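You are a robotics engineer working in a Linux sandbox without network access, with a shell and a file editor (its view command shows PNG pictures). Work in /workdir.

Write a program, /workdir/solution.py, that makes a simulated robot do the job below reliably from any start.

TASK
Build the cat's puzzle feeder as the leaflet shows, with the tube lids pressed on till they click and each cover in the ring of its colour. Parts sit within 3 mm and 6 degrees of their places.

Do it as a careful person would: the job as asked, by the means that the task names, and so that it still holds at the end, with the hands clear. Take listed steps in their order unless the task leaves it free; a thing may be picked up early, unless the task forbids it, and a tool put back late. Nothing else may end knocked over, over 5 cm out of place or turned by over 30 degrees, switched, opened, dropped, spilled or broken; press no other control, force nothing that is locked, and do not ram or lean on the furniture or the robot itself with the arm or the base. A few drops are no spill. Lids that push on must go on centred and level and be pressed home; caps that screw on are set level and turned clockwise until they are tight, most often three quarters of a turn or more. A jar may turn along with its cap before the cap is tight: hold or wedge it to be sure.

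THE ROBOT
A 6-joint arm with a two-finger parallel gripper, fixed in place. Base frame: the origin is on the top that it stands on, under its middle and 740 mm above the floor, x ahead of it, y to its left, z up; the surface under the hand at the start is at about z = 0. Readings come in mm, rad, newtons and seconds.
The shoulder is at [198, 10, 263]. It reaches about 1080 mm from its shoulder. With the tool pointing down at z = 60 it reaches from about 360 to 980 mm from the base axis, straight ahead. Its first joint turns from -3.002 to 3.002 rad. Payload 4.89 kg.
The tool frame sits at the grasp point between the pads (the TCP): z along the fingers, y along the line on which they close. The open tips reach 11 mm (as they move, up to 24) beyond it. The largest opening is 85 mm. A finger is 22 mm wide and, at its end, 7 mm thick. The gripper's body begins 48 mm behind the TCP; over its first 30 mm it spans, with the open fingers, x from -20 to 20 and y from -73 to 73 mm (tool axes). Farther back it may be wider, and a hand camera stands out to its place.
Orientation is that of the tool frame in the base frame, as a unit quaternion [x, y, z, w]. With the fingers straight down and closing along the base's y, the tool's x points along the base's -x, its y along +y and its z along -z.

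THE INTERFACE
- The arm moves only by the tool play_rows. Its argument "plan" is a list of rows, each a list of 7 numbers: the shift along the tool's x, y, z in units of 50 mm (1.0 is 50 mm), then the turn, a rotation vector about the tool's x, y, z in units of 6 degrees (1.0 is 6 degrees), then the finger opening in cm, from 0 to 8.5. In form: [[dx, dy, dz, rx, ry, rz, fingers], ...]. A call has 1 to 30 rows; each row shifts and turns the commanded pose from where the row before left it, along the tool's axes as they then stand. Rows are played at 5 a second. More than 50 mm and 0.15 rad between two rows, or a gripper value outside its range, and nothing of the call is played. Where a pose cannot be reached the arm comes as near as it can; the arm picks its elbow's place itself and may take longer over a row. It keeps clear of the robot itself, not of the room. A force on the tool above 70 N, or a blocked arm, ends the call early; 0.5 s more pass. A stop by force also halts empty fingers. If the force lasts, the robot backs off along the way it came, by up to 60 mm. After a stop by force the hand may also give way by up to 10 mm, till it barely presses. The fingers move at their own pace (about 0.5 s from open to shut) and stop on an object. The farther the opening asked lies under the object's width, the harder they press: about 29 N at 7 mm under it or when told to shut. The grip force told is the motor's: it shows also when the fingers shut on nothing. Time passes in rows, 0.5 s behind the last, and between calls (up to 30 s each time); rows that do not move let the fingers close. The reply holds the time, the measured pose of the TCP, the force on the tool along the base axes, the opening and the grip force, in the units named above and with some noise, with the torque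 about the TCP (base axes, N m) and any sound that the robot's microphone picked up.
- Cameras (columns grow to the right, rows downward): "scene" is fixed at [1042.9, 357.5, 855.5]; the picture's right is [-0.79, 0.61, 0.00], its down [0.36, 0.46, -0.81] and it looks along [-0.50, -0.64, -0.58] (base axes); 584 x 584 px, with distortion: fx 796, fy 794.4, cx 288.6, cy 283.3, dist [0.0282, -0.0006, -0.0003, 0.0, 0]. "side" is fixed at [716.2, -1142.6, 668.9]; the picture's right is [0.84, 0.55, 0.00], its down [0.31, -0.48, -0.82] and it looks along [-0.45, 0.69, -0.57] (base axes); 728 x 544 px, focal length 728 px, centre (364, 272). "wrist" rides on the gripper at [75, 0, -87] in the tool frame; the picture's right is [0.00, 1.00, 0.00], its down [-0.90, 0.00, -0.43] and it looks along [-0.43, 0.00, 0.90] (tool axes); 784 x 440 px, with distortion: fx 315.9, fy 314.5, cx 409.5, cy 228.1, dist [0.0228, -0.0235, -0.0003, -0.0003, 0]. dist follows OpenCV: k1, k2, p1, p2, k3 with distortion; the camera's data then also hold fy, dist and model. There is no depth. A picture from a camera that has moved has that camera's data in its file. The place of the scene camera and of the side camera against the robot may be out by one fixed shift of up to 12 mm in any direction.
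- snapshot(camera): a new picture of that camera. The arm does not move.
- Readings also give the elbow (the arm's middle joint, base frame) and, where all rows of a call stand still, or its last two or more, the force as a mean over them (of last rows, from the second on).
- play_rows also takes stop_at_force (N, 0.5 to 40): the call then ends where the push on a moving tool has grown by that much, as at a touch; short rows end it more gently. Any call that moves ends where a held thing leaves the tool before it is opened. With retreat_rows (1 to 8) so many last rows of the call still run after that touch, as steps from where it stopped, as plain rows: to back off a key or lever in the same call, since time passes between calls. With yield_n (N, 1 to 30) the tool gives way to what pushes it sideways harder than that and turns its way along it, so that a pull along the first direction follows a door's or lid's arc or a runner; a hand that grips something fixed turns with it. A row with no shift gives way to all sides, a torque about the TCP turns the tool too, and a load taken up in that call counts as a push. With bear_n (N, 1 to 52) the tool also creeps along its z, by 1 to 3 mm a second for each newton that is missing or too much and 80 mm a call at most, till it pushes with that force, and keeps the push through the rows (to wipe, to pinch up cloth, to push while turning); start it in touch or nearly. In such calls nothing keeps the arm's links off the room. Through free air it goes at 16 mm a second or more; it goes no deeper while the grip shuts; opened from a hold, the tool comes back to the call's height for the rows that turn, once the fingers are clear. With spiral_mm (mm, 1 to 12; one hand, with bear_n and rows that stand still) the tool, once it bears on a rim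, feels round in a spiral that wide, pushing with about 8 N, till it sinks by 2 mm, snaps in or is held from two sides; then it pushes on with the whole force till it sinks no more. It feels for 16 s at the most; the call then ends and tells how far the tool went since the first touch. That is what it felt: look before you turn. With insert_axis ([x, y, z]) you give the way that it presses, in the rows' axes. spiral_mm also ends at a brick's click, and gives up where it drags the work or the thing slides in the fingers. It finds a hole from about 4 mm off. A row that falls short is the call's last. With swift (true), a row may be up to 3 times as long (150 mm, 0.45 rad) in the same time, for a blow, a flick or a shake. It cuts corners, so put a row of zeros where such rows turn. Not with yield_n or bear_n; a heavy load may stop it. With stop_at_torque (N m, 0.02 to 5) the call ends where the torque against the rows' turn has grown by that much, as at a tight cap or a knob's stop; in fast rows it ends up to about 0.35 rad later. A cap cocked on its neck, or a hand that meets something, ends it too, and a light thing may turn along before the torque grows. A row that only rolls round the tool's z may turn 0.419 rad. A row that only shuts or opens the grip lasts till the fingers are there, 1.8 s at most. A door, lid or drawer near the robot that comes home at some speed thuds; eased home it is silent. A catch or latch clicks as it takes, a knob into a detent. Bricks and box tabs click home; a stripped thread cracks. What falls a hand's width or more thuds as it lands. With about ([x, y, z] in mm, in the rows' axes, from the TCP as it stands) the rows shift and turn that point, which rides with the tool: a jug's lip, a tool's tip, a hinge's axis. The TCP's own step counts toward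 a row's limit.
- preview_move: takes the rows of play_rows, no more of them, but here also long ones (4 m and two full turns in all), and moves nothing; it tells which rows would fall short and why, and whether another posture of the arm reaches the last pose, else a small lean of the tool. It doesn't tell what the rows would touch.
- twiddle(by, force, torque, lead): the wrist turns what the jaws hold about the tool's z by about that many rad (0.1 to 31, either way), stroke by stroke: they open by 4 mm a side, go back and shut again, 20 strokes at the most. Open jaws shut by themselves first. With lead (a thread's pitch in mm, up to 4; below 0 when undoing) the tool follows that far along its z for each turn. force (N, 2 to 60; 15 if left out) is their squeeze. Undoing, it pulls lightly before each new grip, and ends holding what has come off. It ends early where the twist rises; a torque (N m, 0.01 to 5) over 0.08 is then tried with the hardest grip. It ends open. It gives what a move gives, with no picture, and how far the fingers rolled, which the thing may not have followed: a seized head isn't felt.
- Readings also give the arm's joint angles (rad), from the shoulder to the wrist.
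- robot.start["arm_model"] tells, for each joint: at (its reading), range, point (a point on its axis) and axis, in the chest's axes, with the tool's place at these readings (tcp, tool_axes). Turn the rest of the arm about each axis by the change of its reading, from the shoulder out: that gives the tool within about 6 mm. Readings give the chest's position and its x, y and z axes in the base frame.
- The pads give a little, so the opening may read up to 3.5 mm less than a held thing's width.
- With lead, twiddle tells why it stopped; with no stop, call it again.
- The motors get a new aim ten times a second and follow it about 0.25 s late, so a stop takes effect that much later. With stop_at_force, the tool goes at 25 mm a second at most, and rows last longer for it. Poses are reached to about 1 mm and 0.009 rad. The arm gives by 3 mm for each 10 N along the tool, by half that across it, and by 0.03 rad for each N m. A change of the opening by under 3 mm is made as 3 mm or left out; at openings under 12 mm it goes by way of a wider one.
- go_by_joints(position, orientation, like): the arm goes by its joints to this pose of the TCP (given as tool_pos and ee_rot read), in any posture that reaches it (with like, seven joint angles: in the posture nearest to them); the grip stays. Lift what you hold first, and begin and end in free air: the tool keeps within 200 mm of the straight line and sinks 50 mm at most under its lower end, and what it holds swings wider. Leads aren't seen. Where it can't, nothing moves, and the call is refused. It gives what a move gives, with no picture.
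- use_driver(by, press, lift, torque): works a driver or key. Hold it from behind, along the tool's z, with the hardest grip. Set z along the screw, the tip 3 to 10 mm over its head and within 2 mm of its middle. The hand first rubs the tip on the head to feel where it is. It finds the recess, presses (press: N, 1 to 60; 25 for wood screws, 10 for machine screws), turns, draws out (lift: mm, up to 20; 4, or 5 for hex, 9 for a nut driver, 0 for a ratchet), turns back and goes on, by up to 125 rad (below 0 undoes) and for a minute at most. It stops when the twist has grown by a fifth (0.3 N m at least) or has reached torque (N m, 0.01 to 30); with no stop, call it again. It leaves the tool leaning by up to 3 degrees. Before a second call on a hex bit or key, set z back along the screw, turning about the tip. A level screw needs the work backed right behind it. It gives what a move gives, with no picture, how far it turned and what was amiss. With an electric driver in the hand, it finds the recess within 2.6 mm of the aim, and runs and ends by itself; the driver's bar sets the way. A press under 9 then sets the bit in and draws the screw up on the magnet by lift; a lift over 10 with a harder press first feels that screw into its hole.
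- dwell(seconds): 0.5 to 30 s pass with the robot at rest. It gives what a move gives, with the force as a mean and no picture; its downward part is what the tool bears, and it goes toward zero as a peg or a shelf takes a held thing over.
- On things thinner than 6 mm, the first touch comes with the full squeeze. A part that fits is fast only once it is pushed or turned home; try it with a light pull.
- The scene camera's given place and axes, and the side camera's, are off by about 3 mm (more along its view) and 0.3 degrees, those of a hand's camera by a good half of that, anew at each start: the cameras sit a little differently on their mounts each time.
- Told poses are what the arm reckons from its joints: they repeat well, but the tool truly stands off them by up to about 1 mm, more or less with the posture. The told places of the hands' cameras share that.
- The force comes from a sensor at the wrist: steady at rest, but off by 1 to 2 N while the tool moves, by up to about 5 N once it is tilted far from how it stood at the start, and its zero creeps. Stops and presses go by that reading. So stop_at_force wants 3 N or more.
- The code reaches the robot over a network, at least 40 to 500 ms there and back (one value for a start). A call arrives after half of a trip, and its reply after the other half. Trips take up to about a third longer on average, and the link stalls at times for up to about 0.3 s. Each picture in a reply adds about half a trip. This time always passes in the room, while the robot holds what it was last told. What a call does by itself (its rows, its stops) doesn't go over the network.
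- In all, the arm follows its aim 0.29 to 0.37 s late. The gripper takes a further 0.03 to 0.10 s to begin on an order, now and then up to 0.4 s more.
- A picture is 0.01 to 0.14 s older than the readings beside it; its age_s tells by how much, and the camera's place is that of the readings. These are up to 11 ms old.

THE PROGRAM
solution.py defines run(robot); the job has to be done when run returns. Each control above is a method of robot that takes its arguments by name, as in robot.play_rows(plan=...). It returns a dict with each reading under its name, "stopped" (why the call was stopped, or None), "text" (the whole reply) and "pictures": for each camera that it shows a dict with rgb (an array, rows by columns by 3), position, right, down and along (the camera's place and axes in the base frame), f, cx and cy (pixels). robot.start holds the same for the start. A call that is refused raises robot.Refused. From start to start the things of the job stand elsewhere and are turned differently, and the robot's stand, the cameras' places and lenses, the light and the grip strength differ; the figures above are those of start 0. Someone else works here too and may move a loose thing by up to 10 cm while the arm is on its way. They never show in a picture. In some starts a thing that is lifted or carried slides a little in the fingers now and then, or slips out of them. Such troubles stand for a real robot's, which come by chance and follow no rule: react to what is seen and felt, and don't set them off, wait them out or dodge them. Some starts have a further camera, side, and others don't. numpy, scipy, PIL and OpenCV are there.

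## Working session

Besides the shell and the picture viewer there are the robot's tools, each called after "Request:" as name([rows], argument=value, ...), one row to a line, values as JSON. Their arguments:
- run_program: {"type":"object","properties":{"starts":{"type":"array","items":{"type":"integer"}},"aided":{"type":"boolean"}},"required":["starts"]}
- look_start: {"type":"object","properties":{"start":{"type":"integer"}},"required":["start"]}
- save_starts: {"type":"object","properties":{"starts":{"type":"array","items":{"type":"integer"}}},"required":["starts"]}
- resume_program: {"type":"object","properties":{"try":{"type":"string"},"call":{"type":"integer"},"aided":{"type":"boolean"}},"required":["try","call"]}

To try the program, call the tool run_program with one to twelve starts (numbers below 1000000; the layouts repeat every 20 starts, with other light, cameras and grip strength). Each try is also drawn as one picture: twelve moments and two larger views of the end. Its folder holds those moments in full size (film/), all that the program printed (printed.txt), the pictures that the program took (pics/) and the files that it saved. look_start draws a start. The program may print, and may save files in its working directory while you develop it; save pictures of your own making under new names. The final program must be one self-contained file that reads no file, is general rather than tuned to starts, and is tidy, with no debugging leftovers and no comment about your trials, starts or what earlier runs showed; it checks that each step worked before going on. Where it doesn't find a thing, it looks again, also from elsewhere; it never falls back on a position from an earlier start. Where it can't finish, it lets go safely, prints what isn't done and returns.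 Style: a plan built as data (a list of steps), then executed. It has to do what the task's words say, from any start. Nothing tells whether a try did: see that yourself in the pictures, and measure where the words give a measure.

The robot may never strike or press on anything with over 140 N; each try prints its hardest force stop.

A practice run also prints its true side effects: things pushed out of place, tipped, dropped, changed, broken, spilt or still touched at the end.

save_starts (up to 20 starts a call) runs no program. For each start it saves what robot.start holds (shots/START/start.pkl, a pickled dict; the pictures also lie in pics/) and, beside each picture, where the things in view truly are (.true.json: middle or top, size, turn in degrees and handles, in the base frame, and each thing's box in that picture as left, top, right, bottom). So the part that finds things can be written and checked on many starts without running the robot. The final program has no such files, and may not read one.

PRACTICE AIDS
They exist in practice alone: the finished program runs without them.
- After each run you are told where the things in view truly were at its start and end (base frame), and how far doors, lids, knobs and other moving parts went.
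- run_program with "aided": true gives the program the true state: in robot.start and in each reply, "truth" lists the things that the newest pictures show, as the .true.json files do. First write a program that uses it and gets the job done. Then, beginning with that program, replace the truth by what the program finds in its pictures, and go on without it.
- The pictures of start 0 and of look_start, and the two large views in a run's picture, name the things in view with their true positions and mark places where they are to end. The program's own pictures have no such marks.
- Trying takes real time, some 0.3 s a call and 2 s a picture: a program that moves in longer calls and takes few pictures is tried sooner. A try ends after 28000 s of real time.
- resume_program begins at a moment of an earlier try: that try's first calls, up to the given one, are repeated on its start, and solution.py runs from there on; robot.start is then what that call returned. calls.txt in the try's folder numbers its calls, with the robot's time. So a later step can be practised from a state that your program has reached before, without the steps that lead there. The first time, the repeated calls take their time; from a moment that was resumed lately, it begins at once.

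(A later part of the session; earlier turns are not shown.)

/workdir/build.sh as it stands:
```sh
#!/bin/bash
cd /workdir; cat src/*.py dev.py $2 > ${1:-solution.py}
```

```bash
cd /workdir; cat src/80_build.py dev.py devrun.py
```

```text
# ---------------------------------------------------------------- the steps

@dataclass(eq=False)
class Step:
    """One part to go into one seat."""
    name: str
    shape: Shape
    seat: np.ndarray            # in the frame of the base
    needs: tuple = ()           # the steps whose parts carry this one
    part: Thing = None
    tries: int = 0


def make_plan(ring_colours):
    """The steps in the leaflet's order."""
    forks = [Step(f"fork {i + 1}", FORK, shift(*slot, SLOT_FLOOR)) for i, slot in enumerate(SLOTS)]
    gaps = [np.mean(pair, 0) for pair in zip(SLOTS, SLOTS[1:])]
    tubes = [Step(f"tube {i + 1}", TUBE, shift(*gap, TUBE_FOOT), tuple(forks[i:i + 2]))
             for i, gap in enumerate(gaps)]
    lids = [Step(f"lid {i + 1}", LID, shift(*gap, LID_FOOT), (tubes[i],)) for i, gap in enumerate(gaps)]
    covers = [Step(shape.name, shape, shift(*WELLS[ring_colours.index(colour)], COVER_FOOT))
              for colour, shape in COVERS.items()]
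    return forks + tubes + lids + covers


# sideways offsets in mm, tried in turn where a part does not go in
NUDGES = [(0, 0), (0, 0), (0.8, 0), (-0.8, 0), (0, 0.8), (0, -0.8), (1.5, 0), (-1.5, 0)]


class Builder:
    def __init__(self, robot):
        self.arm = Arm(robot)
        self.bench = Bench(self.arm)
        self.steps = []

    # ---- getting ready

    def prepare(self):
        """Finds everything, fits the camera on the base and reads its rings."""
        arm, bench = self.arm, self.bench
        arm.rise(max(370 - arm.aim[2, 3], 0), 30)
        for _ in range(3):
            bench.survey()
            if not bench.missing():
                break
        views = bench.around(bench.base.middle, (230, 330, 230, 330, 230, 330))
        bench.calibrate(bench.base, views)
        note("mount", difference(pose(), arm.mount.error)[:3], np.degrees(difference(pose(), arm.mount.error)[3:]), len(views))
        self.steps = make_plan(bench.ring_colours(views))

    def seat_of(self, step):
        """Where a step's part belongs; a lid goes where its tube hangs."""
        if step.shape is LID:
            return step.needs[0].part.pose @ shift(z=LID_FOOT - TUBE_FOOT)
        return self.bench.base.pose @ step.seat

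    # ---- taking a part

    def choose_part(self, step):
        """The nearest loose part for a step that can be gripped."""
        seat = self.seat_of(step)
        for again in (False, True):
            loose = [thing for thing in self.bench.all(step.shape) if not thing.placed]
            for thing in sorted(loose, key=lambda thing: distance(thing.pose, seat)):
                if choose_grip(self.bench, thing, seat):
                    return thing
            if not again:
                self.bench.survey()
        raise Trouble(f"no {step.shape.name} within reach")

    def approach(self, load):
        """Two views of a part, the second from where the hand waits to take it."""
        arm, bench = self.arm, self.bench
        tool = load.thing.pose @ inverse(load.hold)
        arm.fingers(load.width + SPARE_OPENING)
        sides = np.array([tool @ shift(z=-back) @ turn(Z, roll)
                          for back in (140, 100, 190) for roll in (90, -90, 135, -135, 50, -50, 0)])
        sides = sides[np.argsort(np.arange(len(sides)) // 2 + roll_cost(arm, sides), kind="stable")]
        others = bench.solids(load.thing) + STAND
        views = bench.tour([[side for side in sides if not any(
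            solid.hides(load.thing.middle[None], (side @ arm.mount.told)[:3, 3])[0] for solid in others)] or sides])
        bench.go(tool @ shift(z=-HOVER))
        return views + [arm.look()]

    def examine(self, thing, seat):
        """Measures a part from close by and stops before it. Returns the grip to take."""
        bench = self.bench
        load = choose_grip(bench, thing, seat)
        for _ in range(3):
            if load is None:
                break
            views = self.approach(load)
            if not (bench.measure(thing, views) and bench.confirms(thing, views[-1])):
                bench.forget(thing)
                bench.search(thing.middle)
                raise Trouble(f"the {thing.shape.name} was not where it had been seen")
            thing.checked = True
            bench.check_neighbours(thing, views)
            load = choose_grip(bench, thing, seat)
            if load and distance(thing.pose @ inverse(load.hold) @ shift(z=-HOVER), self.arm.aim) < 40:
                return load
        raise Trouble(f"no grip on the {thing.shape.name}")

    def pick(self, thing, seat):
        arm = self.arm
        load = self.examine(thing, seat)
        tool = thing.pose @ inverse(load.hold)
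        note("grip", thing, "lean", 180 - tilt(tool), "rel", 180 - tilt(load.hold), "hold", load.hold[:3, 3])
        arm.fingers(load.width + SPARE_OPENING)
        self.bench.go(tool @ shift(z=-HOVER))
        arm.line(tool @ shift(z=-35))
        if arm.line(tool, 5, stop_at_force=6) and distance(arm.tool, tool) > 2.5:
            arm.line(tool @ shift(z=-HOVER), 10)
            raise Trouble(f"the fingers met something on the way to the {thing.shape.name}")
        arm.trim(tool)
        arm.fingers(load.width - 9)
        note("closed", arm.width, difference(tool, arm.tool)[:3])
        if not -4.5 < arm.width - load.width < 2.5:
            self.release(load)
            raise Trouble(f"the fingers did not shut on the {thing.shape.name}")
        load.hold = inverse(arm.tool) @ tool @ load.hold
        load.hold[1, 3] = 0
        arm.load = load
        arm.rise(25, 6)

    def release(self, load, away=None):
        """Opens the fingers and draws them back along their length."""
        arm = self.arm
        if arm.load:
            load.thing.pose, arm.load = arm.tool @ load.hold, None
        arm.fingers(load.width + SPARE_OPENING)
        arm.line(arm.aim @ shift(z=-HOVER), 15)

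    def look_in_hand(self):
        """Measures how the part lies in the fingers. Returns a view of all else."""
        arm, load = self.arm, self.arm.load
        picture = arm.picture()
        view = View(picture, arm.mount, arm.width)
        pinch = view.tool @ shift(z=finger_reach(load.width) - 8)
        steady, slid = (locate(load.thing.shape, view.tool @ load.hold, [view], [], freedom, pinch)
                        for freedom in ((2, 0.7, 1, 0.2, 0.2, 1), (5, 0.7, 5, 2, 12, 2)))
        found = slid if slid.score > steady.score + 0.04 else steady
        hold = inverse(view.tool) @ found.pose
        note("in hand", steady.score, slid.score, hold[:3, 3], "change", hold[:3, 3] - load.hold[:3, 3], np.degrees(difference(load.hold, hold)[3:]))
        if found.score > 0.5 * load.thing.shape.sure:
            load.hold = hold
        return arm.look(picture)

    def set_down(self):
        """Stands the held part on a free spot of the table."""
        arm, bench, load = self.arm, self.bench, self.arm.load
        self.look_in_hand()
        place = staging(bench, load, arm.aim[:3, 3] * [1, 1, 0])
        if place is None:
            raise Trouble("no place to set the part down")
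        note("stage at", place[:3, 3], tilt(place))
        bench.go(shift(z=40) @ place @ inverse(load.hold))
        self.look_in_hand()
        tool = place @ inverse(load.hold)
        arm.line(shift(z=6) @ tool, 12)
        arm.line(shift(z=-3) @ tool, 1.0, stop_at_force=3.5)
        note("set down", arm.tool[2, 3] - tool[2, 3])
        self.release(load)
        load.thing.pose = shift(*load.thing.pose[:2, 3]) @ turn(Z, heading(load.thing.pose))

    # ---- seating a part

    def aim_at(self, step, spin, height, views):
        """Waits above the seat and measures part and seat. Returns the tool pose that seats it."""
        arm, bench = self.arm, self.bench
        arm.line(shift(z=height) @ self.seat_of(step) @ spin @ inverse(arm.load.hold), 15)
        views.append(self.look_in_hand())
        carrier = step.needs[0].part if step.shape is LID else bench.base
        if not bench.measure(carrier, views[-2:]):
            arm.rise(60)
            raise Trouble(f"the {carrier.shape.name} is not where it was")
        return self.seat_of(step) @ spin @ inverse(arm.load.hold)

    def insert(self, step):
        """Lowers the held part into its seat, and tries anew where it stops short."""
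        arm, bench, load = self.arm, self.bench, self.arm.load
        seat = seating(bench, load, self.seat_of(step), step.shape is LID)
        spin, entry, views = inverse(self.seat_of(step)) @ seat, step.shape.entry, []
        bench.go(shift(z=85) @ seat @ inverse(load.hold))
        self.aim_at(step, spin, 85, views)
        for nudge in NUDGES:
            tool = self.aim_at(step, spin, entry + 12, views)
            tool = shift(*tool[:3, :2] @ nudge * [1, 1, 0]) @ tool
            arm.trim(shift(z=entry + 2.5) @ tool)
            before = arm.tool[:3, 3] - tool[:3, 3]
            arm.heard = ""
            arm.line(shift(z=-entry - 5) @ arm.aim, 1.6, stop_at_force=4)
            short = arm.tool[2, 3] - tool[2, 3]
            note("insert", step.name, nudge, "before", before, "after", arm.tool[:3, 3] - tool[:3, 3], arm.heard, np.array(arm.reading["ft_force"]))
            if step.shape is LID and short < 7 and "snap" not in arm.heard:
                self.push(tool, 20)
            if "snap" in arm.heard or short < (7 if step.shape is LID else 2.5):
                return
            arm.line(shift(z=entry + 12) @ tool, 6)
        raise Trouble(f"{step.name} does not go in")

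    def push(self, tool, force):
        """Presses down with growing force until something clicks, and eases off again."""
        arm, start = self.arm, self.arm.aim
        while "snap" not in arm.heard and arm.reading["ft_force"][2] < force and distance(start, arm.aim) < force / 2:
            arm.line(shift(z=-1.5) @ arm.aim)
            note("push", arm.tool[:3, 3] - tool[:3, 3], np.array(arm.reading["ft_force"]), arm.heard)
        arm.line(shift(z=max(arm.tool[2, 3] - arm.aim[2, 3], 0)) @ arm.aim)

    def press_lid(self, step):
        """Presses a lid that sits on its tube home with the finger tips."""
        arm, lid = self.arm, step.part
        arm.fingers(20)
        top = shift(*lid.pose[:3, 3]) @ shift(z=LID_HEIGHT + finger_reach(20)) @ pose(rotation=arm.aim[:3, :3])
        arm.line(shift(z=12) @ top, 15)
        arm.trim(shift(z=4) @ top)
        arm.line(shift(z=-6) @ arm.aim, 1.6, stop_at_force=4)
        self.push(top, 52)
        arm.rise(HOVER)

    def in_place(self, step, views):
        """Whether the views show a step's part in its seat; where it is, is noted."""
        bench, part = self.bench, step.part
        if not bench.measure(part, views):
            return False
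        seat = bench.base.pose @ step.seat
        turned = (heading(part.pose) - heading(seat) + 90) % 180 - 90 if step.shape.period else 0.0
        middle = shift(*step.shape.middle)
        note("in place", step.name, difference(seat @ middle, part.pose @ middle)[:3], tilt(part.pose), turned)
        return distance(part.pose @ middle, seat @ middle) < 2.6 and max(tilt(part.pose), abs(turned)) < 5

    def inspect(self, step):
        """Two views of what has just been seated, with the base measured in them."""
        arm, bench = self.arm, self.bench
        bench.go(shift(z=15) @ arm.aim)
        views = [arm.look()]
        views += bench.tour([[shift(z=up) @ arm.aim @ turn(Z, roll) for up in (0, 50) for roll in (70, -70)]])
        bench.measure(bench.base, views)
        return views

    def do(self, step):
        arm, bench = self.arm, self.bench
        if arm.load and arm.load.thing.shape is not step.shape:
            self.set_down()
        thing = arm.load.thing if arm.load else self.choose_part(step)
        for _ in range(4):
            if not arm.load:
                self.pick(thing, self.seat_of(step))
            self.look_in_hand()
            if seating(bench, arm.load, self.seat_of(step)) is not None:
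                break
            self.set_down()
        else:
            raise Trouble(f"no grip from which {step.name} can be seated")
        self.insert(step)
        self.release(arm.load)
        step.part, thing.placed = thing, True
        if step.shape is LID and "snap" not in arm.heard:
            self.press_lid(step)
        clicked = step.shape is not LID or "snap" in arm.heard
        thing.pose = self.seat_of(step) @ turn(Z, heading(inverse(self.seat_of(step)) @ thing.pose))
        if not (self.in_place(step, self.inspect(step)) and clicked):
            step.part, thing.placed = None, False
            raise Trouble(f"{step.name} does not sit right")

    def recover(self):
        """Gets the hand clear and looks at what is around it."""
        arm, bench = self.arm, self.bench
        if not arm.load:
            arm.fingers(max(arm.opening, arm.width + 8))

    def build(self):
        self.prepare()
        while True:
            open_steps = [step for step in self.steps if not step.part and step.tries < 6
                          and all(need.part for need in step.needs)]
            if not open_steps:
                break
            step = open_steps[0]
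            step.tries += 1
            note("STEP", step.name, step.tries)
            try:
                self.do(step)
            except Trouble as trouble:
                note("TROUBLE", trouble)
                print(f"{step.name}: {trouble}")
                try:
                    if "slipped" in str(trouble):
                        self.arm.rise(30)
                        self.bench.search(self.arm.tool[:3, 3])
                except Trouble as trouble:
                    note("TROUBLE again", trouble)
        self.bench.go(pose((450, -450, 330)) @ hand(-90))


def run(robot):
    builder = Builder(robot)
    builder.build()
    for step in builder.steps:
        if not step.part:
            print("not done:", step.name)


def note(*a):
    import time
    out=[]
    for x in a:
        if isinstance(x,Thing): out.append('%s(%.1f %.1f %.1f y%.1f t%.1f s%.2f)'%(x.shape.name,*x.pose[:3,3],heading(x.pose),tilt(x.pose),x.score))
        elif isinstance(x,np.ndarray): out.append(np.array2string(x,precision=2,suppress_small=True,max_line_width=200))
        elif isinstance(x,float): out.append('%.2f'%x)
        else: out.append(str(x))
    LOG.append('%6.1f %4.0f p%03d '%(STATE.get('t',0),time.process_time(),STATE.get('pic',0))+' '.join(out))
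    if STATE.get('echo'): print(LOG[-1])
LOG=[]; STATE={}


_run=run
class Spy:
    def __init__(self,r): self.r=r; self.start=r.start; self.Refused=r.Refused; self.widths=[]; self.w=85
    def __getattr__(self,n):
        f=getattr(self.r,n)
        def g(**k):
            out=f(**k)
            if 'time_s' in out: STATE['t']=out['time_s']
            if 'grip_width' in out: self.w=out['grip_width']
            if n=='snapshot': STATE['pic']=STATE.get('pic',0)+1; self.widths.append(self.w)
            if out.get('heard') and out['heard']!='snap': note('HEARD',out['heard'])
            if out.get('stopped') and 'as much as was asked' not in out['stopped']: note('STOPPED',out['stopped'],np.array(out['tool_pos']))
            return out
        return g
def run(robot):
    import traceback,pickle
    spy=Spy(robot)
    try: _run(spy)
    except Exception: note('CRASH',traceback.format_exc()); print('CRASH',traceback.format_exc()[-600:])
    note('END')
    open('log.txt','w').write('\n'.join(LOG)+'\n'); pickle.dump(spy.widths,open('widths.pkl','wb'))
```

```bash
cd /workdir; ./build.sh solution.py devrun.py; cat ds.py; cat t11.py
```

```text
import pickle, glob, numpy as np, cv2
def dataset(s):
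    f=sorted(glob.glob(f'/workdir/runs/*_start{s}/data.pkl'))[0]
    return pickle.load(open(f,'rb'))
STARTS=[1,2,5,7,9,10,12,13,17]
def montage(ims,c,name='a',maxw=1600):
    ims=[np.clip(i,0,255).astype(np.uint8) for i in ims]
    while len(ims)%c: ims.append(ims[0]*0)
    M=np.vstack([np.hstack(ims[i:i+c]) for i in range(0,len(ims),c)])
    if M.shape[1]>maxw: M=cv2.resize(M,None,fx=maxw/M.shape[1],fy=maxw/M.shape[1],interpolation=cv2.INTER_AREA)
    cv2.imwrite(f'/workdir/tmp/{name}.png',M[:,:,::-1])
import sol
from sol import *
exec(open('/workdir/devworld.py').read())
def views_of(D,mount=None):
    st=D['start']
    if mount is None:
        tool=pose(st['tool_pos'],Rotation.from_quat(st['ee_rot']).as_matrix())
        mount=Mount(inverse(tool)@camera_pose(st['pictures']['wrist']))
    V=[]
    for l in D['log']:
        v=View(l['pic'],mount,l['last']['grip_width']); v.tag=l['tag']; V.append(v)
    return V,mount
def crop(v,c,half=60,scale=3):
    p=v.project(np.asarray(c,float)[None])[0]
    M=np.array([[scale,0,-(p[0]-half)*scale],[0,scale,-(p[1]-half)*scale]])
    return cv2.warpAffine(v.rgb,M,(2*half*scale,2*half*scale),flags=cv2.INTER_CUBIC),M
def overlay(im,M,v,shape,P,col=(0,255,255)):
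    eye=transform(inverse(P),v.camera[None,:3,3])
    pts,al,seen=shape.outline(eye)
    px=v.project(transform(P,pts[0][seen[0]]))
    px=px@M[:,:2].T+M[:,2]
    im=np.clip(im,0,255).astype(np.uint8).copy()
    for x,y in px:
        if 0<=x<im.shape[1] and 0<=y<im.shape[0]: cv2.circle(im,(int(x*16),int(y*16)),14,col,-1,cv2.LINE_AA,4)
    return im
np.set_printoptions(precision=2,suppress=True,linewidth=170)
def calibrated(s):
    D=dataset(s); V,m=views_of(D); T=things_from(D['truth'])
    b=[t for t in T if t.shape is BASE][0]
    others=[x for t in T if t is not b for x in t.solids]
    b.pose=fit(BASE,b.pose,V,(10,10,.1,.05,.05,5),others,reaches=(5,4,3,3,2,2,1.5,1.5,1.5),mount=m)
    return D,V,m,T
def middle(t):
    c=transform(t.pose,t.shape.hull); return (c.max(0)+c.min(0))/2
from ds import *
from common import load as loadstart
from feas import alltruth
import sys,time
class R: pass
def bench_for(s):
    r=R(); r.start=loadstart(s); arm=Arm(r); b=Bench(arm); b.things=things_from(alltruth(s)); return b
if __name__=='__main__':
  for s in map(int,sys.argv[1:]):
    b=bench_for(s); B=b.base.pose; out=[]; t0=time.time()
    seats={FORK:[B@shift(x,y,6) for x,y in SLOTS],TUBE:[B@shift(x,40,54) for x in (-62,0,62)],LID:[B@shift(x,40,122) for x in (-62,0,62)]}
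    for c,w in zip(('blue','red','green'),WELLS): seats[COVERS[c]]=[B@shift(*w,17)]
    for sh,S in seats.items():
        for seat in S:
            for t in sorted([t for t in b.all(sh) if not t.placed],key=lambda t:distance(t.pose,seat)):
                L=choose_grip(b,t,seat)
                if L: break
            else: out.append('NONE %s %s'%(sh.name,t.pose[:3,3])); t.pose=seat; t.placed=True; continue
            tool=t.pose@inverse(L.hold); lean=180-tilt(tool); rel=180-tilt(L.hold)
            w=b.space(L.width+12).way(b.arm.aim if b.arm.aim[2,3]>300 else shift(z=100)@b.arm.aim,tool@shift(z=-HOVER))
            direct=seating(b,L,seat) is not None
            if lean>1 or not direct or w is None: out.append('%s(%d,%d) lean%d rel%d %s%s'%(sh.name,*t.pose[:2,3],lean,rel,'direct' if direct else 'stage',' NOWAY' if w is None else ''))
            t.pose=seat; t.placed=True; b.arm.aim=shift(z=300)@B@hand(0)
    print(s,'%.0fs'%(time.time()-t0),'; '.join(out),flush=True)
```

Request:
run_program(starts=[0,1,2])

```text
start 0: the program ran to its end; ended at 1631 s after 752 calls; force stops 0; side effects: none; picture: runs/010_start0/film.png
truly, at the start (base frame, mm): puzzle feeder base middle [348.0, -506.0, 12.0], turned 90.0 degrees; bamboo fork middle [214.0, -865.0, 58.0], turned -177.0 degrees; bamboo fork middle [305.0, -815.0, 64.0], turned 90.0 degrees; bamboo fork middle [305.0, -755.0, 64.0], turned 90.0 degrees; bamboo fork middle [476.0, -652.0, 58.0], turned -85.0 degrees; treat tube middle [308.0, -292.0, 45.0], turned 90.0 degrees; treat tube middle [308.0, -204.0, 45.0], turned 90.0 degrees; treat tube middle [308.0, -116.0, 45.0], turned 90.0 degrees; blue well cover middle [203.0, -622.0, 20.0], turned -134.0 degrees; red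 well cover middle [389.0, -700.0, 26.0], turned 90.0 degrees; green well cover middle [118.0, -774.0, 20.0], turned -55.0 degrees; tube lid middle [527.0, -248.0, 7.0], turned 96.0 degrees; tube lid middle [433.0, -183.0, 19.0], turned -166.0 degrees; tube lid middle [410.0, -66.0, 15.0], turned -100.0 degrees; puzzle feeder leaflet middle [43.0, -506.0, 133.0], turned 91.0 degrees; feeder tube board middle [346.0, -204.0, 6.0], turned 90.0 degrees
truly, at the end (base frame, mm): puzzle feeder base middle [343.0, -466.0, 12.0], turned 85.0 degrees; bamboo fork middle [312.0, -370.0, 64.0], turned -95.0 degrees; bamboo fork middle [306.0, -432.0, 64.0], turned 85.0 degrees; bamboo fork middle [296.0, -556.0, 64.0], turned 85.0 degrees; bamboo fork middle [301.0, -494.0, 64.0], turned -95.0 degrees; treat tube middle [281.0, -522.0, 63.0], turned 20.0 degrees; treat tube middle [372.0, -483.0, 43.0], turned -174.0 degrees; treat tube middle [558.0, -585.0, 19.0], turned 0.0 degrees; blue well cover middle [379.0, -548.0, 37.0], turned -143.0 degrees; red well cover middle [389.0, -700.0, 26.0], turned 90.0 degrees; green well cover middle [596.0, -559.0, 30.0], turned -45.0 degrees; tube lid middle [527.0, -248.0, 7.0], turned 96.0 degrees; tube lid middle [433.0, -183.0, 19.0], turned -166.0 degrees; tube lid middle [410.0, -66.0, 15.0], turned -100.0 degrees; feeder tube board middle [346.0, -204.0, 6.0], turned 90.0 degrees
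fork 1: a red cover nearby was not where it had been seen
tube 1: tube 1 does not sit right
tube 1: the tube was not where it had been seen
tube 1: tube 1 does not go in
tube 1: the base is not where it was
tube 1: the base is not where it was
tube 1: the base is not where it was
tube 2: tube 2 does not sit right
tube 2: the tube was not where it had been seen
tube 2: the base is not where it was
tube 2: the base is not where it was
tube 2: the base is not where it was
tube 2: the base is not where it was
tube 3: the base is not where it was
tube 3: the base is not where it was
tube 3: the base is not where it was
tube 3: the base is not where it was
tube 3: the base is not where it was
tube 3: the base is not where it was
green cover: the base is not where it was
green cover: the base is not where it was
green cover: the base is not where it was
green cover: the base is not where it was
green cover: the base is not where it was
green cover: the base is not where it was
red cover: the red cover was not where it had been seen
red cover: no red cover within reach
red cover: no red cover within reach
red cover: no red cover within reach
red cover: the red cover was not where it had been seen
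red cover: no red cover within reach
not done: tube 1
not done: tube 2
not done: tube 3
not done: lid 1
not done: lid 2
not done: lid 3
not done: green cover
not done: red cover

start 1: the program ran to its end; ended at 1485 s after 849 calls; force stops 0; side effects: cat tube2 is still touched; picture: runs/010_start1/film.png
truly, at the start (base frame, mm): puzzle feeder base middle [370.0, -553.0, 12.0], turned 85.0 degrees; bamboo fork middle [209.0, -854.0, 58.0], turned -11.0 degrees; bamboo fork middle [305.0, -865.0, 64.0], turned 90.0 degrees; bamboo fork middle [305.0, -805.0, 64.0], turned 90.0 degrees; bamboo fork middle [580.0, -830.0, 58.0], turned 172.0 degrees; treat tube middle [543.0, -235.0, 39.0], turned -84.0 degrees; treat tube middle [307.0, -265.0, 45.0], turned 90.0 degrees; treat tube middle [205.0, -228.0, 39.0], turned 64.0 degrees; blue well cover middle [389.0, -835.0, 26.0], turned 90.0 degrees; red well cover middle [389.0, -750.0, 26.0], turned 90.0 degrees; green well cover middle [596.0, -696.0, 20.0], turned 60.0 degrees; tube lid middle [383.0, -331.0, 19.0], turned -95.0 degrees; tube lid middle [440.0, -253.0, 17.0], turned -162.0 degrees; tube lid middle [182.0, -141.0, 7.0], turned 159.0 degrees; feeder tube board middle [345.0, -265.0, 6.0], turned 90.0 degrees
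truly, at the end (base frame, mm): puzzle feeder base middle [369.0, -565.0, 12.0], turned 86.0 degrees; bamboo fork middle [331.0, -531.0, 64.0], turned 86.0 degrees; bamboo fork middle [327.0, -591.0, 64.0], turned 86.0 degrees; bamboo fork middle [318.0, -706.0, 29.0], turned -94.0 degrees; bamboo fork middle [561.0, -380.0, 58.0], turned 105.0 degrees; treat tube middle [543.0, -235.0, 39.0], turned -84.0 degrees; treat tube middle [323.0, -626.0, 64.0], turned 88.0 degrees; treat tube middle [450.0, -438.0, 329.0], turned -91.0 degrees; blue well cover middle [389.0, -835.0, 26.0], turned 90.0 degrees; red well cover middle [389.0, -750.0, 26.0], turned 90.0 degrees; green well cover middle [596.0, -696.0, 20.0], turned 60.0 degrees; tube lid middle [383.0, -331.0, 19.0], turned -95.0 degrees; tube lid middle [440.0, -253.0, 17.0], turned -162.0 degrees; tube lid middle [182.0, -141.0, 7.0], turned 159.0 degrees; feeder tube board middle [345.0, -265.0, 6.0], turned 90.0 degrees
fork 1: a red cover nearby was not where it had been seen
fork 4: fork 4 does not go in
fork 4: fork 4 does not go in
fork 4: fork 4 does not go in
fork 4: fork 4 does not go in
fork 4: fork 4 does not go in
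fork 4: fork 4 does not go in
tube 1: tube 1 does not sit right
tube 1: the tube was not where it had been seen
tube 1: the base is not where it was
tube 1: tube 1 does not go in
tube 1: no clear way
tube 1: no clear way
tube 2: tube 2 does not go in
tube 2: no clear way
tube 2: no clear way
tube 2: no clear way
tube 2: no clear way
tube 2: no clear way
green cover: no clear way
green cover: no clear way
green cover: no clear way
green cover: no clear way
green cover: no clear way
green cover: no clear way
red cover: no clear way
red cover: no clear way
red cover: no clear way
red cover: no clear way
red cover: no clear way
red cover: no clear way
blue cover: no clear way
blue cover: no clear way
blue cover: no clear way
blue cover: no clear way
blue cover: no clear way
blue cover: no clear way
not done: fork 4
not done: tube 1
not done: tube 2
not done: tube 3
not done: lid 1
not done: lid 2
not done: lid 3
not done: green cover
not done: red cover
not done: blue cover

start 2: the program ran to its end; ended at 1592 s after 627 calls; force stops 0; side effects: none; picture: runs/010_start2/film.png
truly, at the start (base frame, mm): puzzle feeder base middle [321.0, -598.0, 12.0], turned 91.0 degrees; bamboo fork middle [134.0, -952.0, 58.0], turned 138.0 degrees; bamboo fork middle [305.0, -915.0, 64.0], turned 90.0 degrees; bamboo fork middle [305.0, -855.0, 64.0], turned 90.0 degrees; bamboo fork middle [224.0, -812.0, 58.0], turned -150.0 degrees; treat tube middle [317.0, -381.0, 45.0], turned 91.0 degrees; treat tube middle [316.0, -293.0, 45.0], turned 91.0 degrees; treat tube middle [246.0, -371.0, 39.0], turned 38.0 degrees; blue well cover middle [557.0, -596.0, 20.0], turned -119.0 degrees; red well cover middle [389.0, -800.0, 26.0], turned 90.0 degrees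; green well cover middle [608.0, -783.0, 20.0], turned -68.0 degrees; tube lid middle [452.0, -374.0, 16.0], turned -16.0 degrees; tube lid middle [435.0, -296.0, 19.0], turned -20.0 degrees; tube lid middle [323.0, -156.0, 16.0], turned -156.0 degrees; puzzle feeder leaflet middle [42.0, -587.0, 133.0], turned 85.0 degrees; feeder tube board middle [354.0, -292.0, 6.0], turned 91.0 degrees
truly, at the end (base frame, mm): puzzle feeder base middle [321.0, -608.0, 12.0], turned 92.0 degrees; bamboo fork middle [277.0, -516.0, 64.0], turned 92.0 degrees; bamboo fork middle [280.0, -578.0, 64.0], turned 92.0 degrees; bamboo fork middle [281.0, -635.0, 66.0], turned 92.0 degrees; bamboo fork middle [284.0, -707.0, 66.0], turned -88.0 degrees; treat tube middle [282.0, -670.0, 65.0], turned 92.0 degrees; treat tube middle [316.0, -293.0, 45.0], turned 91.0 degrees; treat tube middle [558.0, -444.0, 39.0], turned -71.0 degrees; blue well cover middle [365.0, -685.0, 37.0], turned -131.0 degrees; red well cover middle [389.0, -800.0, 26.0], turned 90.0 degrees; green well cover middle [360.0, -529.0, 37.0], turned -124.0 degrees; tube lid middle [452.0, -374.0, 16.0], turned -16.0 degrees; tube lid middle [435.0, -296.0, 19.0], turned -20.0 degrees; tube lid middle [323.0, -156.0, 16.0], turned -156.0 degrees; feeder tube board middle [354.0, -292.0, 6.0], turned 91.0 degrees
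fork 2: a red cover nearby was not where it had been seen
tube 1: tube 1 does not sit right
tube 1: the tube was not where it had been seen
tube 1: the base is not where it was
tube 1: tube 1 does not go in
tube 1: no clear way
tube 1: no clear way
tube 2: no clear way
tube 2: no clear way
tube 2: no clear way
tube 2: no clear way
tube 2: no clear way
tube 2: no clear way
tube 3: no clear way
tube 3: no clear way
tube 3: no clear way
tube 3: no clear way
tube 3: no clear way
tube 3: no clear way
red cover: the red cover was not where it had been seen
red cover: the red cover was not where it had been seen
red cover: the red cover was not where it had been seen
red cover: no red cover within reach
red cover: no red cover within reach
red cover: no red cover within reach
not done: tube 1
not done: tube 2
not done: tube 3
not done: lid 1
not done: lid 2
not done: lid 3
not done: red cover
```

```bash
cd /workdir; head -130 runs/010_start0/log.txt | cut -c1-220
```

```text
  41.3    7 p009 found base base(347.3 -506.5 -0.2 y90.3 t0.0 s0.83)
  41.3    9 p009 found board board(344.8 -785.2 -0.3 y89.9 t0.0 s0.75) board(345.9 -204.3 0.0 y90.0 t0.0 s0.64)
  41.3   21 p009 found leaflet leaflet(43.5 -505.8 5.5 y90.5 t0.0 s0.72)
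  41.3   22 p009 found green cover green cover(118.2 -774.4 -0.4 y0.0 t0.2 s0.74)
  41.3   27 p009 found red cover red cover(371.3 -702.6 39.9 y100.2 t120.0 s0.35)
  41.3   28 p009 found blue cover blue cover(202.8 -622.3 -0.8 y0.5 t0.4 s0.77)
  41.3   30 p009 found lid lid(526.9 -249.0 -0.4 y-0.0 t0.8 s0.84) lid(432.7 -183.3 11.8 y-0.0 t0.1 s0.80) lid(410.4 -68.6 5.1 y0.1 t5.3 s0.64)
  41.3   36 p009 found fork fork(475.2 -652.2 -0.0 y94.2 t0.1 s0.71) fork(304.7 -815.6 5.6 y89.9 t0.2 s0.70) fork(305.0 -755.6 5.7 y90.1 t0.1 s0.67) fork(213.4 -866.0 -0.9 y2.8 t0.1 s0.67)
  41.3   40 p009 found tube tube(306.9 -205.3 6.2 y-90.5 t1.9 s0.50) tube(306.5 -293.9 6.1 y-90.3 t2.7 s0.48) tube(307.4 -116.4 6.5 y-90.7 t0.8 s0.47)
 102.6   40 p015 mount [-0.9   0.15 -3.07] [-0.3   0.04  0.03] 6
 102.6   41 p015 STEP fork 1 1
 115.0   41 p017 measure fork(305.0 -755.6 5.7 y90.1 t0.1 s0.67) fork(304.8 -755.4 5.3 y90.3 t0.0 s0.73) 2
 115.0   41 p017 confirms 0.73 0.94
 115.0   42 p017 measure red cover(371.3 -702.6 39.9 y100.2 t120.0 s0.35) red cover(373.0 -701.0 38.0 y99.5 t123.2 s0.28) 2
 128.3   42 p020 measure board(344.8 -785.2 -0.3 y89.9 t0.0 s0.75) board(344.9 -785.5 -0.4 y90.2 t0.0 s0.82) 3
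 128.3   42 p020 measure red cover(371.3 -702.6 39.9 y100.2 t120.0 s0.35) red cover(369.7 -702.7 41.9 y99.2 t116.6 s0.29) 3
 128.3   42 p020 measure fork(475.2 -652.2 -0.0 y94.2 t0.1 s0.71) fork(475.1 -652.1 0.2 y94.6 t0.0 s0.70) 2
 128.3   42 p020 measure fork(304.8 -755.4 5.3 y90.3 t0.0 s0.73) fork(304.9 -756.0 6.1 y90.4 t0.0 s0.76) 2
 128.3   43 p020 found red cover
 171.6   44 p029 measure base(347.2 -506.5 -0.0 y90.5 t0.1 s0.83) base(347.2 -506.7 -0.2 y90.5 t0.1 s0.85) 5
 171.6   45 p029 measure board(344.9 -785.5 -0.4 y90.2 t0.0 s0.82) board(344.5 -785.2 -0.2 y90.1 t0.0 s0.78) 6
 171.6   45 p029 measure board(345.9 -204.3 0.0 y90.0 t0.0 s0.64) board(344.5 -204.0 0.0 y90.1 t0.0 s0.80) 6
 171.6   45 p029 measure leaflet(43.5 -505.8 5.5 y90.5 t0.0 s0.72) leaflet(43.0 -506.5 5.7 y90.6 t0.0 s0.69) 2
 171.6   46 p029 measure green cover(118.2 -774.4 -0.4 y0.0 t0.2 s0.74) green cover(118.1 -775.0 0.6 y0.0 t0.0 s0.73) 6
 171.6   46 p029 measure blue cover(202.8 -622.3 -0.8 y0.5 t0.4 s0.77) blue cover(202.5 -623.1 0.5 y0.5 t0.0 s0.75) 6
 171.6   46 p029 measure lid(526.9 -249.0 -0.4 y-0.0 t0.8 s0.84) lid(526.1 -248.4 -0.3 y-0.0 t0.0 s0.85) 6
 171.6   47 p029 measure lid(432.7 -183.3 11.8 y-0.0 t0.1 s0.80) lid(432.0 -183.1 11.7 y-0.0 t0.0 s0.82) 6
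 171.6   47 p029 measure lid(410.4 -68.6 5.1 y0.1 t5.3 s0.64) lid(409.2 -66.8 4.3 y-0.0 t0.0 s0.64) 5
 171.6   47 p029 measure fork(475.1 -652.1 0.2 y94.6 t0.0 s0.70) fork(475.0 -652.0 -0.6 y93.4 t0.0 s0.72) 6
 171.6   47 p029 measure fork(304.7 -815.6 5.6 y89.9 t0.2 s0.70) fork(305.0 -815.6 6.1 y90.5 t0.0 s0.69) 6
 171.6   48 p029 measure fork(304.9 -756.0 6.1 y90.4 t0.0 s0.76) fork(305.0 -755.6 6.2 y90.6 t0.0 s0.66) 6
 171.6   48 p029 measure fork(213.4 -866.0 -0.9 y2.8 t0.1 s0.67) fork(213.7 -866.1 0.2 y1.7 t0.0 s0.66) 6
 171.6   49 p029 measure tube(306.9 -205.3 6.2 y-90.5 t1.9 s0.50) tube(307.4 -204.4 6.5 y-90.0 t0.0 s0.50) 6
 171.6   50 p029 measure tube(306.5 -293.9 6.1 y-90.3 t2.7 s0.48) tube(307.7 -292.3 6.6 y-89.9 t0.0 s0.49) 6
 171.6   51 p029 measure tube(307.4 -116.4 6.5 y-90.7 t0.8 s0.47) tube(307.2 -116.3 7.0 y-90.2 t0.0 s0.46) 5
 171.6   55 p029 found red cover red cover(404.8 -693.1 42.8 y-67.2 t121.6 s0.37)
 171.6   55 p029 TROUBLE a red cover nearby was not where it had been seen
 171.6   55 p029 STEP fork 1 2
 191.4   56 p031 measure fork(305.0 -755.6 6.2 y90.6 t0.0 s0.66) fork(304.4 -755.7 5.9 y90.1 t0.0 s0.75) 2
 191.4   56 p031 confirms 0.76 0.94
 191.4   56 p031 measure fork(305.0 -815.6 6.1 y90.5 t0.0 s0.69) fork(304.5 -815.6 6.1 y90.0 t0.0 s0.78) 2
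 191.4   56 p031 measure fork(213.7 -866.1 0.2 y1.7 t0.0 s0.66) fork(213.4 -865.9 0.0 y3.0 t0.0 s0.73) 2
 191.4   56 p031 grip fork(304.4 -755.7 5.9 y90.1 t0.0 s0.75) lean 0.00 rel 0.00 hold [  0.     0.   111.94]
 203.7   56 p031 closed 15.90 [-0.11 -0.53  1.08]
 205.7   56 p032 in hand 0.71 0.71 [  0.7   -0.67 110.91] change [-0.08 -0.67  0.05] [-0.01 -0.15 -0.11]
 211.8   56 p033 in hand 0.67 0.67 [  0.65  -0.54 110.99] change [-0.05  0.13  0.09] [-0.04 -0.09 -0.03]
 211.8   56 p033 measure base(347.2 -506.7 -0.2 y90.5 t0.1 s0.85) base(346.9 -506.7 -0.0 y90.5 t0.1 s0.75) 1
 214.2   56 p034 in hand 0.66 0.66 [  0.6   -0.53 110.98] change [-0.05  0.01 -0.02] [-0.03 -0.04  0.01]
 214.2   57 p034 measure base(346.9 -506.7 -0.0 y90.5 t0.1 s0.75) base(346.8 -506.6 0.2 y90.5 t0.1 s0.81) 2
 223.6   57 p034 insert fork 1 (0, 0) before [-1.06  0.22 19.51] after [-0.56  0.12  0.11]  [ 0.1 -0.1  0.9]
 231.9   57 p036 measure base(346.8 -506.6 0.2 y90.5 t0.1 s0.81) base(346.9 -506.6 -0.2 y90.5 t0.1 s0.80) 2
 231.9   57 p036 measure fork(307.6 -600.0 5.6 y90.4 t0.1 s0.75) fork(307.1 -599.8 6.0 y91.0 t0.0 s0.68) 2
 231.9   57 p036 in place fork 1 [0.25 0.43 0.36] 0.01 0.47
 231.9   57 p036 STEP fork 2 1
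 239.8   58 p038 measure fork(475.0 -652.0 -0.6 y93.4 t0.0 s0.72) fork(475.0 -652.3 -0.3 y95.2 t0.0 s0.75) 2
 239.8   58 p038 confirms 0.79 1.00
 239.8   58 p038 measure red cover(404.8 -693.1 42.8 y-67.2 t121.6 s0.37) red cover(399.1 -690.1 40.0 y-63.4 t129.1 s0.48) 2
 239.8   58 p038 grip fork(475.0 -652.3 -0.3 y95.2 t0.0 s0.75) lean 0.00 rel 0.00 hold [  0.     0.   111.94]
 252.1   58 p038 closed 15.90 [ 0.43 -0.39  0.49]
 254.1   58 p039 in hand 0.66 0.67 [ -0.09  -0.84 111.64] change [-0.12 -0.84  0.18] [-0.04  0.02  0.21]
 260.4   58 p040 in hand 0.70 0.70 [  0.15  -0.78 111.49] change [ 0.24  0.06 -0.14] [-0.01 -0.02 -0.04]
 260.4   59 p040 measure base(346.9 -506.6 -0.2 y90.5 t0.1 s0.80) base(347.1 -506.6 0.1 y90.5 t0.1 s0.73) 1
 263.0   59 p041 in hand 0.67 0.68 [  0.18  -0.87 111.45] change [ 0.03 -0.08 -0.05] [-0.    0.02 -0.08]
 263.0   59 p041 measure base(347.1 -506.6 0.1 y90.5 t0.1 s0.73) base(347.0 -506.6 0.1 y90.5 t0.1 s0.81) 2
 272.6   59 p041 insert fork 2 (0, 0) before [ 0.09 -0.48 20.02] after [-0.71  0.62  0.12]  [-1.2 -0.3  0.4]
 281.0   59 p043 measure base(347.0 -506.6 0.1 y90.5 t0.1 s0.81) base(347.3 -506.6 -0.1 y90.5 t0.1 s0.81) 2
 281.0   59 p043 measure fork(307.6 -537.9 5.8 y90.4 t0.1 s0.75) fork(307.3 -537.5 6.1 y90.6 t0.0 s0.68) 2
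 281.0   59 p043 in place fork 2 [0.48 0.16 0.27] 0.00 0.05
 281.0   59 p043 STEP fork 3 1
 289.3   60 p045 measure fork(304.5 -815.6 6.1 y90.0 t0.0 s0.78) fork(304.4 -815.5 5.4 y90.0 t0.0 s0.77) 2
 289.3   60 p045 confirms 0.80 0.94
 289.3   60 p045 measure fork(213.4 -865.9 0.0 y3.0 t0.0 s0.73) fork(212.9 -866.0 -0.5 y2.8 t0.0 s0.74) 2
 289.3   60 p045 grip fork(304.4 -815.5 5.4 y90.0 t0.0 s0.77) lean 0.00 rel 0.00 hold [  0.     0.   111.94]
 301.4   60 p045 closed 15.90 [0.91 0.13 0.29]
 303.4   60 p046 in hand 0.67 0.67 [ -0.29  -0.74 111.47] change [-0.04 -0.74 -0.18] [ 0.01 -0.05  0.03]
 310.9   61 p047 in hand 0.66 0.66 [ -0.16  -0.62 111.32] change [ 0.13  0.12 -0.14] [-0.04 -0.04  0.02]
 310.9   61 p047 measure base(347.3 -506.6 -0.1 y90.5 t0.1 s0.81) base(347.6 -506.7 0.1 y90.5 t0.1 s0.74) 1
 313.5   61 p048 in hand 0.67 0.66 [  0.09  -0.67 111.06] change [ 0.25 -0.05 -0.26] [-0.02 -0.01 -0.  ]
 313.5   61 p048 measure base(347.6 -506.7 0.1 y90.5 t0.1 s0.74) base(347.4 -506.7 0.2 y90.5 t0.1 s0.81) 2
 323.1   61 p048 insert fork 3 (0, 0) before [ 0.02 -0.65 20.53] after [-0.18 -0.25  0.13]  [-0.7 -0.7  0.1]
 331.4   61 p050 measure base(347.4 -506.7 0.2 y90.5 t0.1 s0.81) base(347.2 -506.7 -0.1 y90.5 t0.1 s0.82) 2
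 331.4   61 p050 measure fork(307.0 -476.0 5.9 y90.5 t0.1 s0.77) fork(307.4 -476.1 5.8 y90.6 t0.0 s0.69) 2
 331.4   61 p050 in place fork 3 [-0.11 -0.56 -0.07] 0.00 0.11
 331.4   61 p050 STEP fork 4 1
 340.6   62 p052 measure fork(212.9 -866.0 -0.5 y2.8 t0.0 s0.74) fork(213.1 -866.0 -1.1 y3.4 t0.0 s0.82) 2
 340.6   62 p052 confirms 0.85 1.00
 340.6   62 p052 measure green cover(118.1 -775.0 0.6 y0.0 t0.0 s0.73) green cover(117.5 -775.0 -0.3 y0.0 t0.0 s0.75) 2
 340.6   63 p052 grip fork(213.1 -866.0 -1.1 y3.4 t0.0 s0.82) lean 0.00 rel 0.00 hold [  0.     0.   111.94]
 352.9   63 p052 closed 15.90 [-0.11 -0.53  1.07]
 354.9   63 p053 in hand 0.60 0.60 [  0.71  -0.99 110.52] change [ 0.9  -0.99 -0.35] [ 0.02 -0.04  0.16]
 363.2   63 p054 in hand 0.68 0.68 [  0.91  -0.91 110.3 ] change [ 0.19  0.08 -0.22] [ 0.02 -0.02 -0.02]
 363.2   63 p054 measure base(347.2 -506.7 -0.1 y90.5 t0.1 s0.82) base(347.7 -506.9 0.1 y90.5 t0.1 s0.73) 1
 365.6   63 p055 in hand 0.71 0.71 [  1.05  -0.9  110.19] change [ 0.14  0.01 -0.11] [ 0.02 -0.02  0.09]
 365.6   63 p055 measure base(347.7 -506.9 0.1 y90.5 t0.1 s0.73) base(347.5 -506.8 0.2 y90.5 t0.1 s0.80) 2
 375.1   63 p055 insert fork 4 (0, 0) before [-0.67  0.03 20.12] after [0.23 0.23 0.02]  [ 0.1 -0.4  0.6]
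 383.5   64 p057 measure base(347.5 -506.8 0.2 y90.5 t0.1 s0.80) base(347.3 -506.7 0.1 y90.5 t0.1 s0.81) 2
 383.5   64 p057 measure fork(306.4 -414.0 6.0 y90.4 t0.1 s0.82) fork(306.8 -414.0 6.0 y90.3 t0.0 s0.70) 2
 383.5   64 p057 in place fork 4 [ 0.07 -0.51 -0.02] 0.00 -0.24
 383.5   64 p057 STEP tube 1 1
 393.6   65 p059 measure tube(307.7 -292.3 6.6 y-89.9 t0.0 s0.49) tube(308.1 -292.5 5.3 y-90.1 t0.0 s0.61) 2
 393.6   65 p059 confirms 0.58 0.92
 393.6   65 p059 measure tube(307.4 -204.4 6.5 y-90.0 t0.0 s0.50) tube(307.8 -204.2 5.2 y-89.6 t0.0 s0.47) 2
 393.6   65 p059 grip tube(308.1 -292.5 5.3 y-90.1 t0.0 s0.61) lean 0.01 rel 0.00 hold [ 0.    0.   78.38]
 404.4   65 p059 closed 38.10 [0.01 0.08 0.23]
 406.4   66 p060 in hand 0.57 0.57 [ 1.45 -0.68 77.36] change [ 1.69 -0.68 -0.78] [ 0.01  0.15 -0.2 ]
 412.8   66 p061 in hand 0.55 0.55 [ 1.74 -0.71 77.09] change [ 0.29 -0.02 -0.27] [0.03 0.08 0.33]
 412.8   66 p061 measure base(347.3 -506.7 0.1 y90.5 t0.1 s0.81) base(346.9 -506.5 -0.4 y90.5 t0.1 s0.54) 1
 415.3   66 p062 in hand 0.24 0.24 [ 1.63 -0.84 77.27] change [-0.11 -0.13  0.18] [-0.06  0.01 -0.08]
 415.3   66 p062 measure base(346.9 -506.5 -0.4 y90.5 t0.1 s0.54) base(347.0 -506.4 -0.4 y90.5 t0.1 s0.61) 2
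 424.1   66 p062 insert tube 1 (0, 0) before [-1.13 -0.02 16.03] after [-0.33  0.08  0.43]  [-0.4 -0.5 -0.3]
 432.5   67 p064 measure base(347.0 -506.4 -0.4 y90.5 t0.1 s0.61) base(347.1 -506.4 -0.6 y90.5 t0.1 s0.76) 2
 432.5   67 p064 measure tube(307.5 -568.7 53.3 y-89.4 t0.1 s0.61) tube(307.3 -570.0 53.0 y-89.2 t0.0 s0.25) 2
 432.5   67 p064 TROUBLE tube 1 does not sit right
 432.5   67 p064 STEP tube 1 2
 440.1   68 p066 measure tube(307.5 -568.7 53.3 y-89.4 t0.1 s0.61) tube(307.5 -569.4 53.8 y-89.5 t0.0 s0.22) 2
 457.4   69 p069 measure base(347.1 -506.4 -0.6 y90.5 t0.1 s0.76) base(347.0 -506.3 -0.2 y90.5 t0.1 s0.80) 3
 457.4   69 p069 measure blue cover(202.5 -623.1 0.5 y0.5 t0.0 s0.75) blue cover(202.6 -622.8 0.4 y0.5 t0.0 s0.80) 3
 457.4   69 p069 measure red cover(399.1 -690.1 40.0 y-63.4 t129.1 s0.48) red cover(400.7 -692.2 41.6 y-63.6 t130.1 s0.32) 2
 457.4   70 p069 found red cover
 457.4   74 p069 found tube
 503.6   75 p078 measure base(347.0 -506.3 -0.2 y90.5 t0.1 s0.80) base(347.2 -506.6 -0.3 y90.5 t0.1 s0.78) 6
 503.6   75 p078 measure board(344.5 -785.2 -0.2 y90.1 t0.0 s0.78) board(344.6 -785.4 -0.5 y90.2 t0.1 s0.81) 6
 503.6   75 p078 measure board(344.5 -204.0 0.0 y90.1 t0.0 s0.80) board(344.8 -204.3 0.0 y90.1 t0.0 s0.81) 6
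 503.6   76 p078 measure leaflet(43.0 -506.5 5.7 y90.6 t0.0 s0.69) leaflet(44.8 -504.7 4.6 y90.4 t0.0 s0.69) 2
 503.6   76 p078 measure green cover(117.5 -775.0 -0.3 y0.0 t0.0 s0.75) green cover(117.6 -775.0 0.3 y0.0 t0.0 s0.70) 6
 503.6   76 p078 measure blue cover(202.6 -622.8 0.4 y0.5 t0.0 s0.80) blue cover(202.4 -622.9 0.6 y0.5 t0.0 s0.67) 6
 503.6   77 p078 measure lid(526.1 -248.4 -0.3 y-0.0 t0.0 s0.85) lid(526.2 -248.4 -0.2 y-0.0 t0.0 s0.84) 6
 503.6   77 p078 measure lid(432.0 -183.1 11.7 y-0.0 t0.0 s0.82) lid(432.0 -183.0 11.9 y-0.0 t0.0 s0.81) 6
 503.6   77 p078 measure lid(409.2 -66.8 4.3 y-0.0 t0.0 s0.64) lid(409.5 -67.5 5.1 y0.2 t0.0 s0.59) 6
 503.6   79 p078 measure tube(307.8 -204.2 5.2 y-89.6 t0.0 s0.47) tube(307.6 -204.3 6.8 y-89.9 t0.0 s0.48) 6
```

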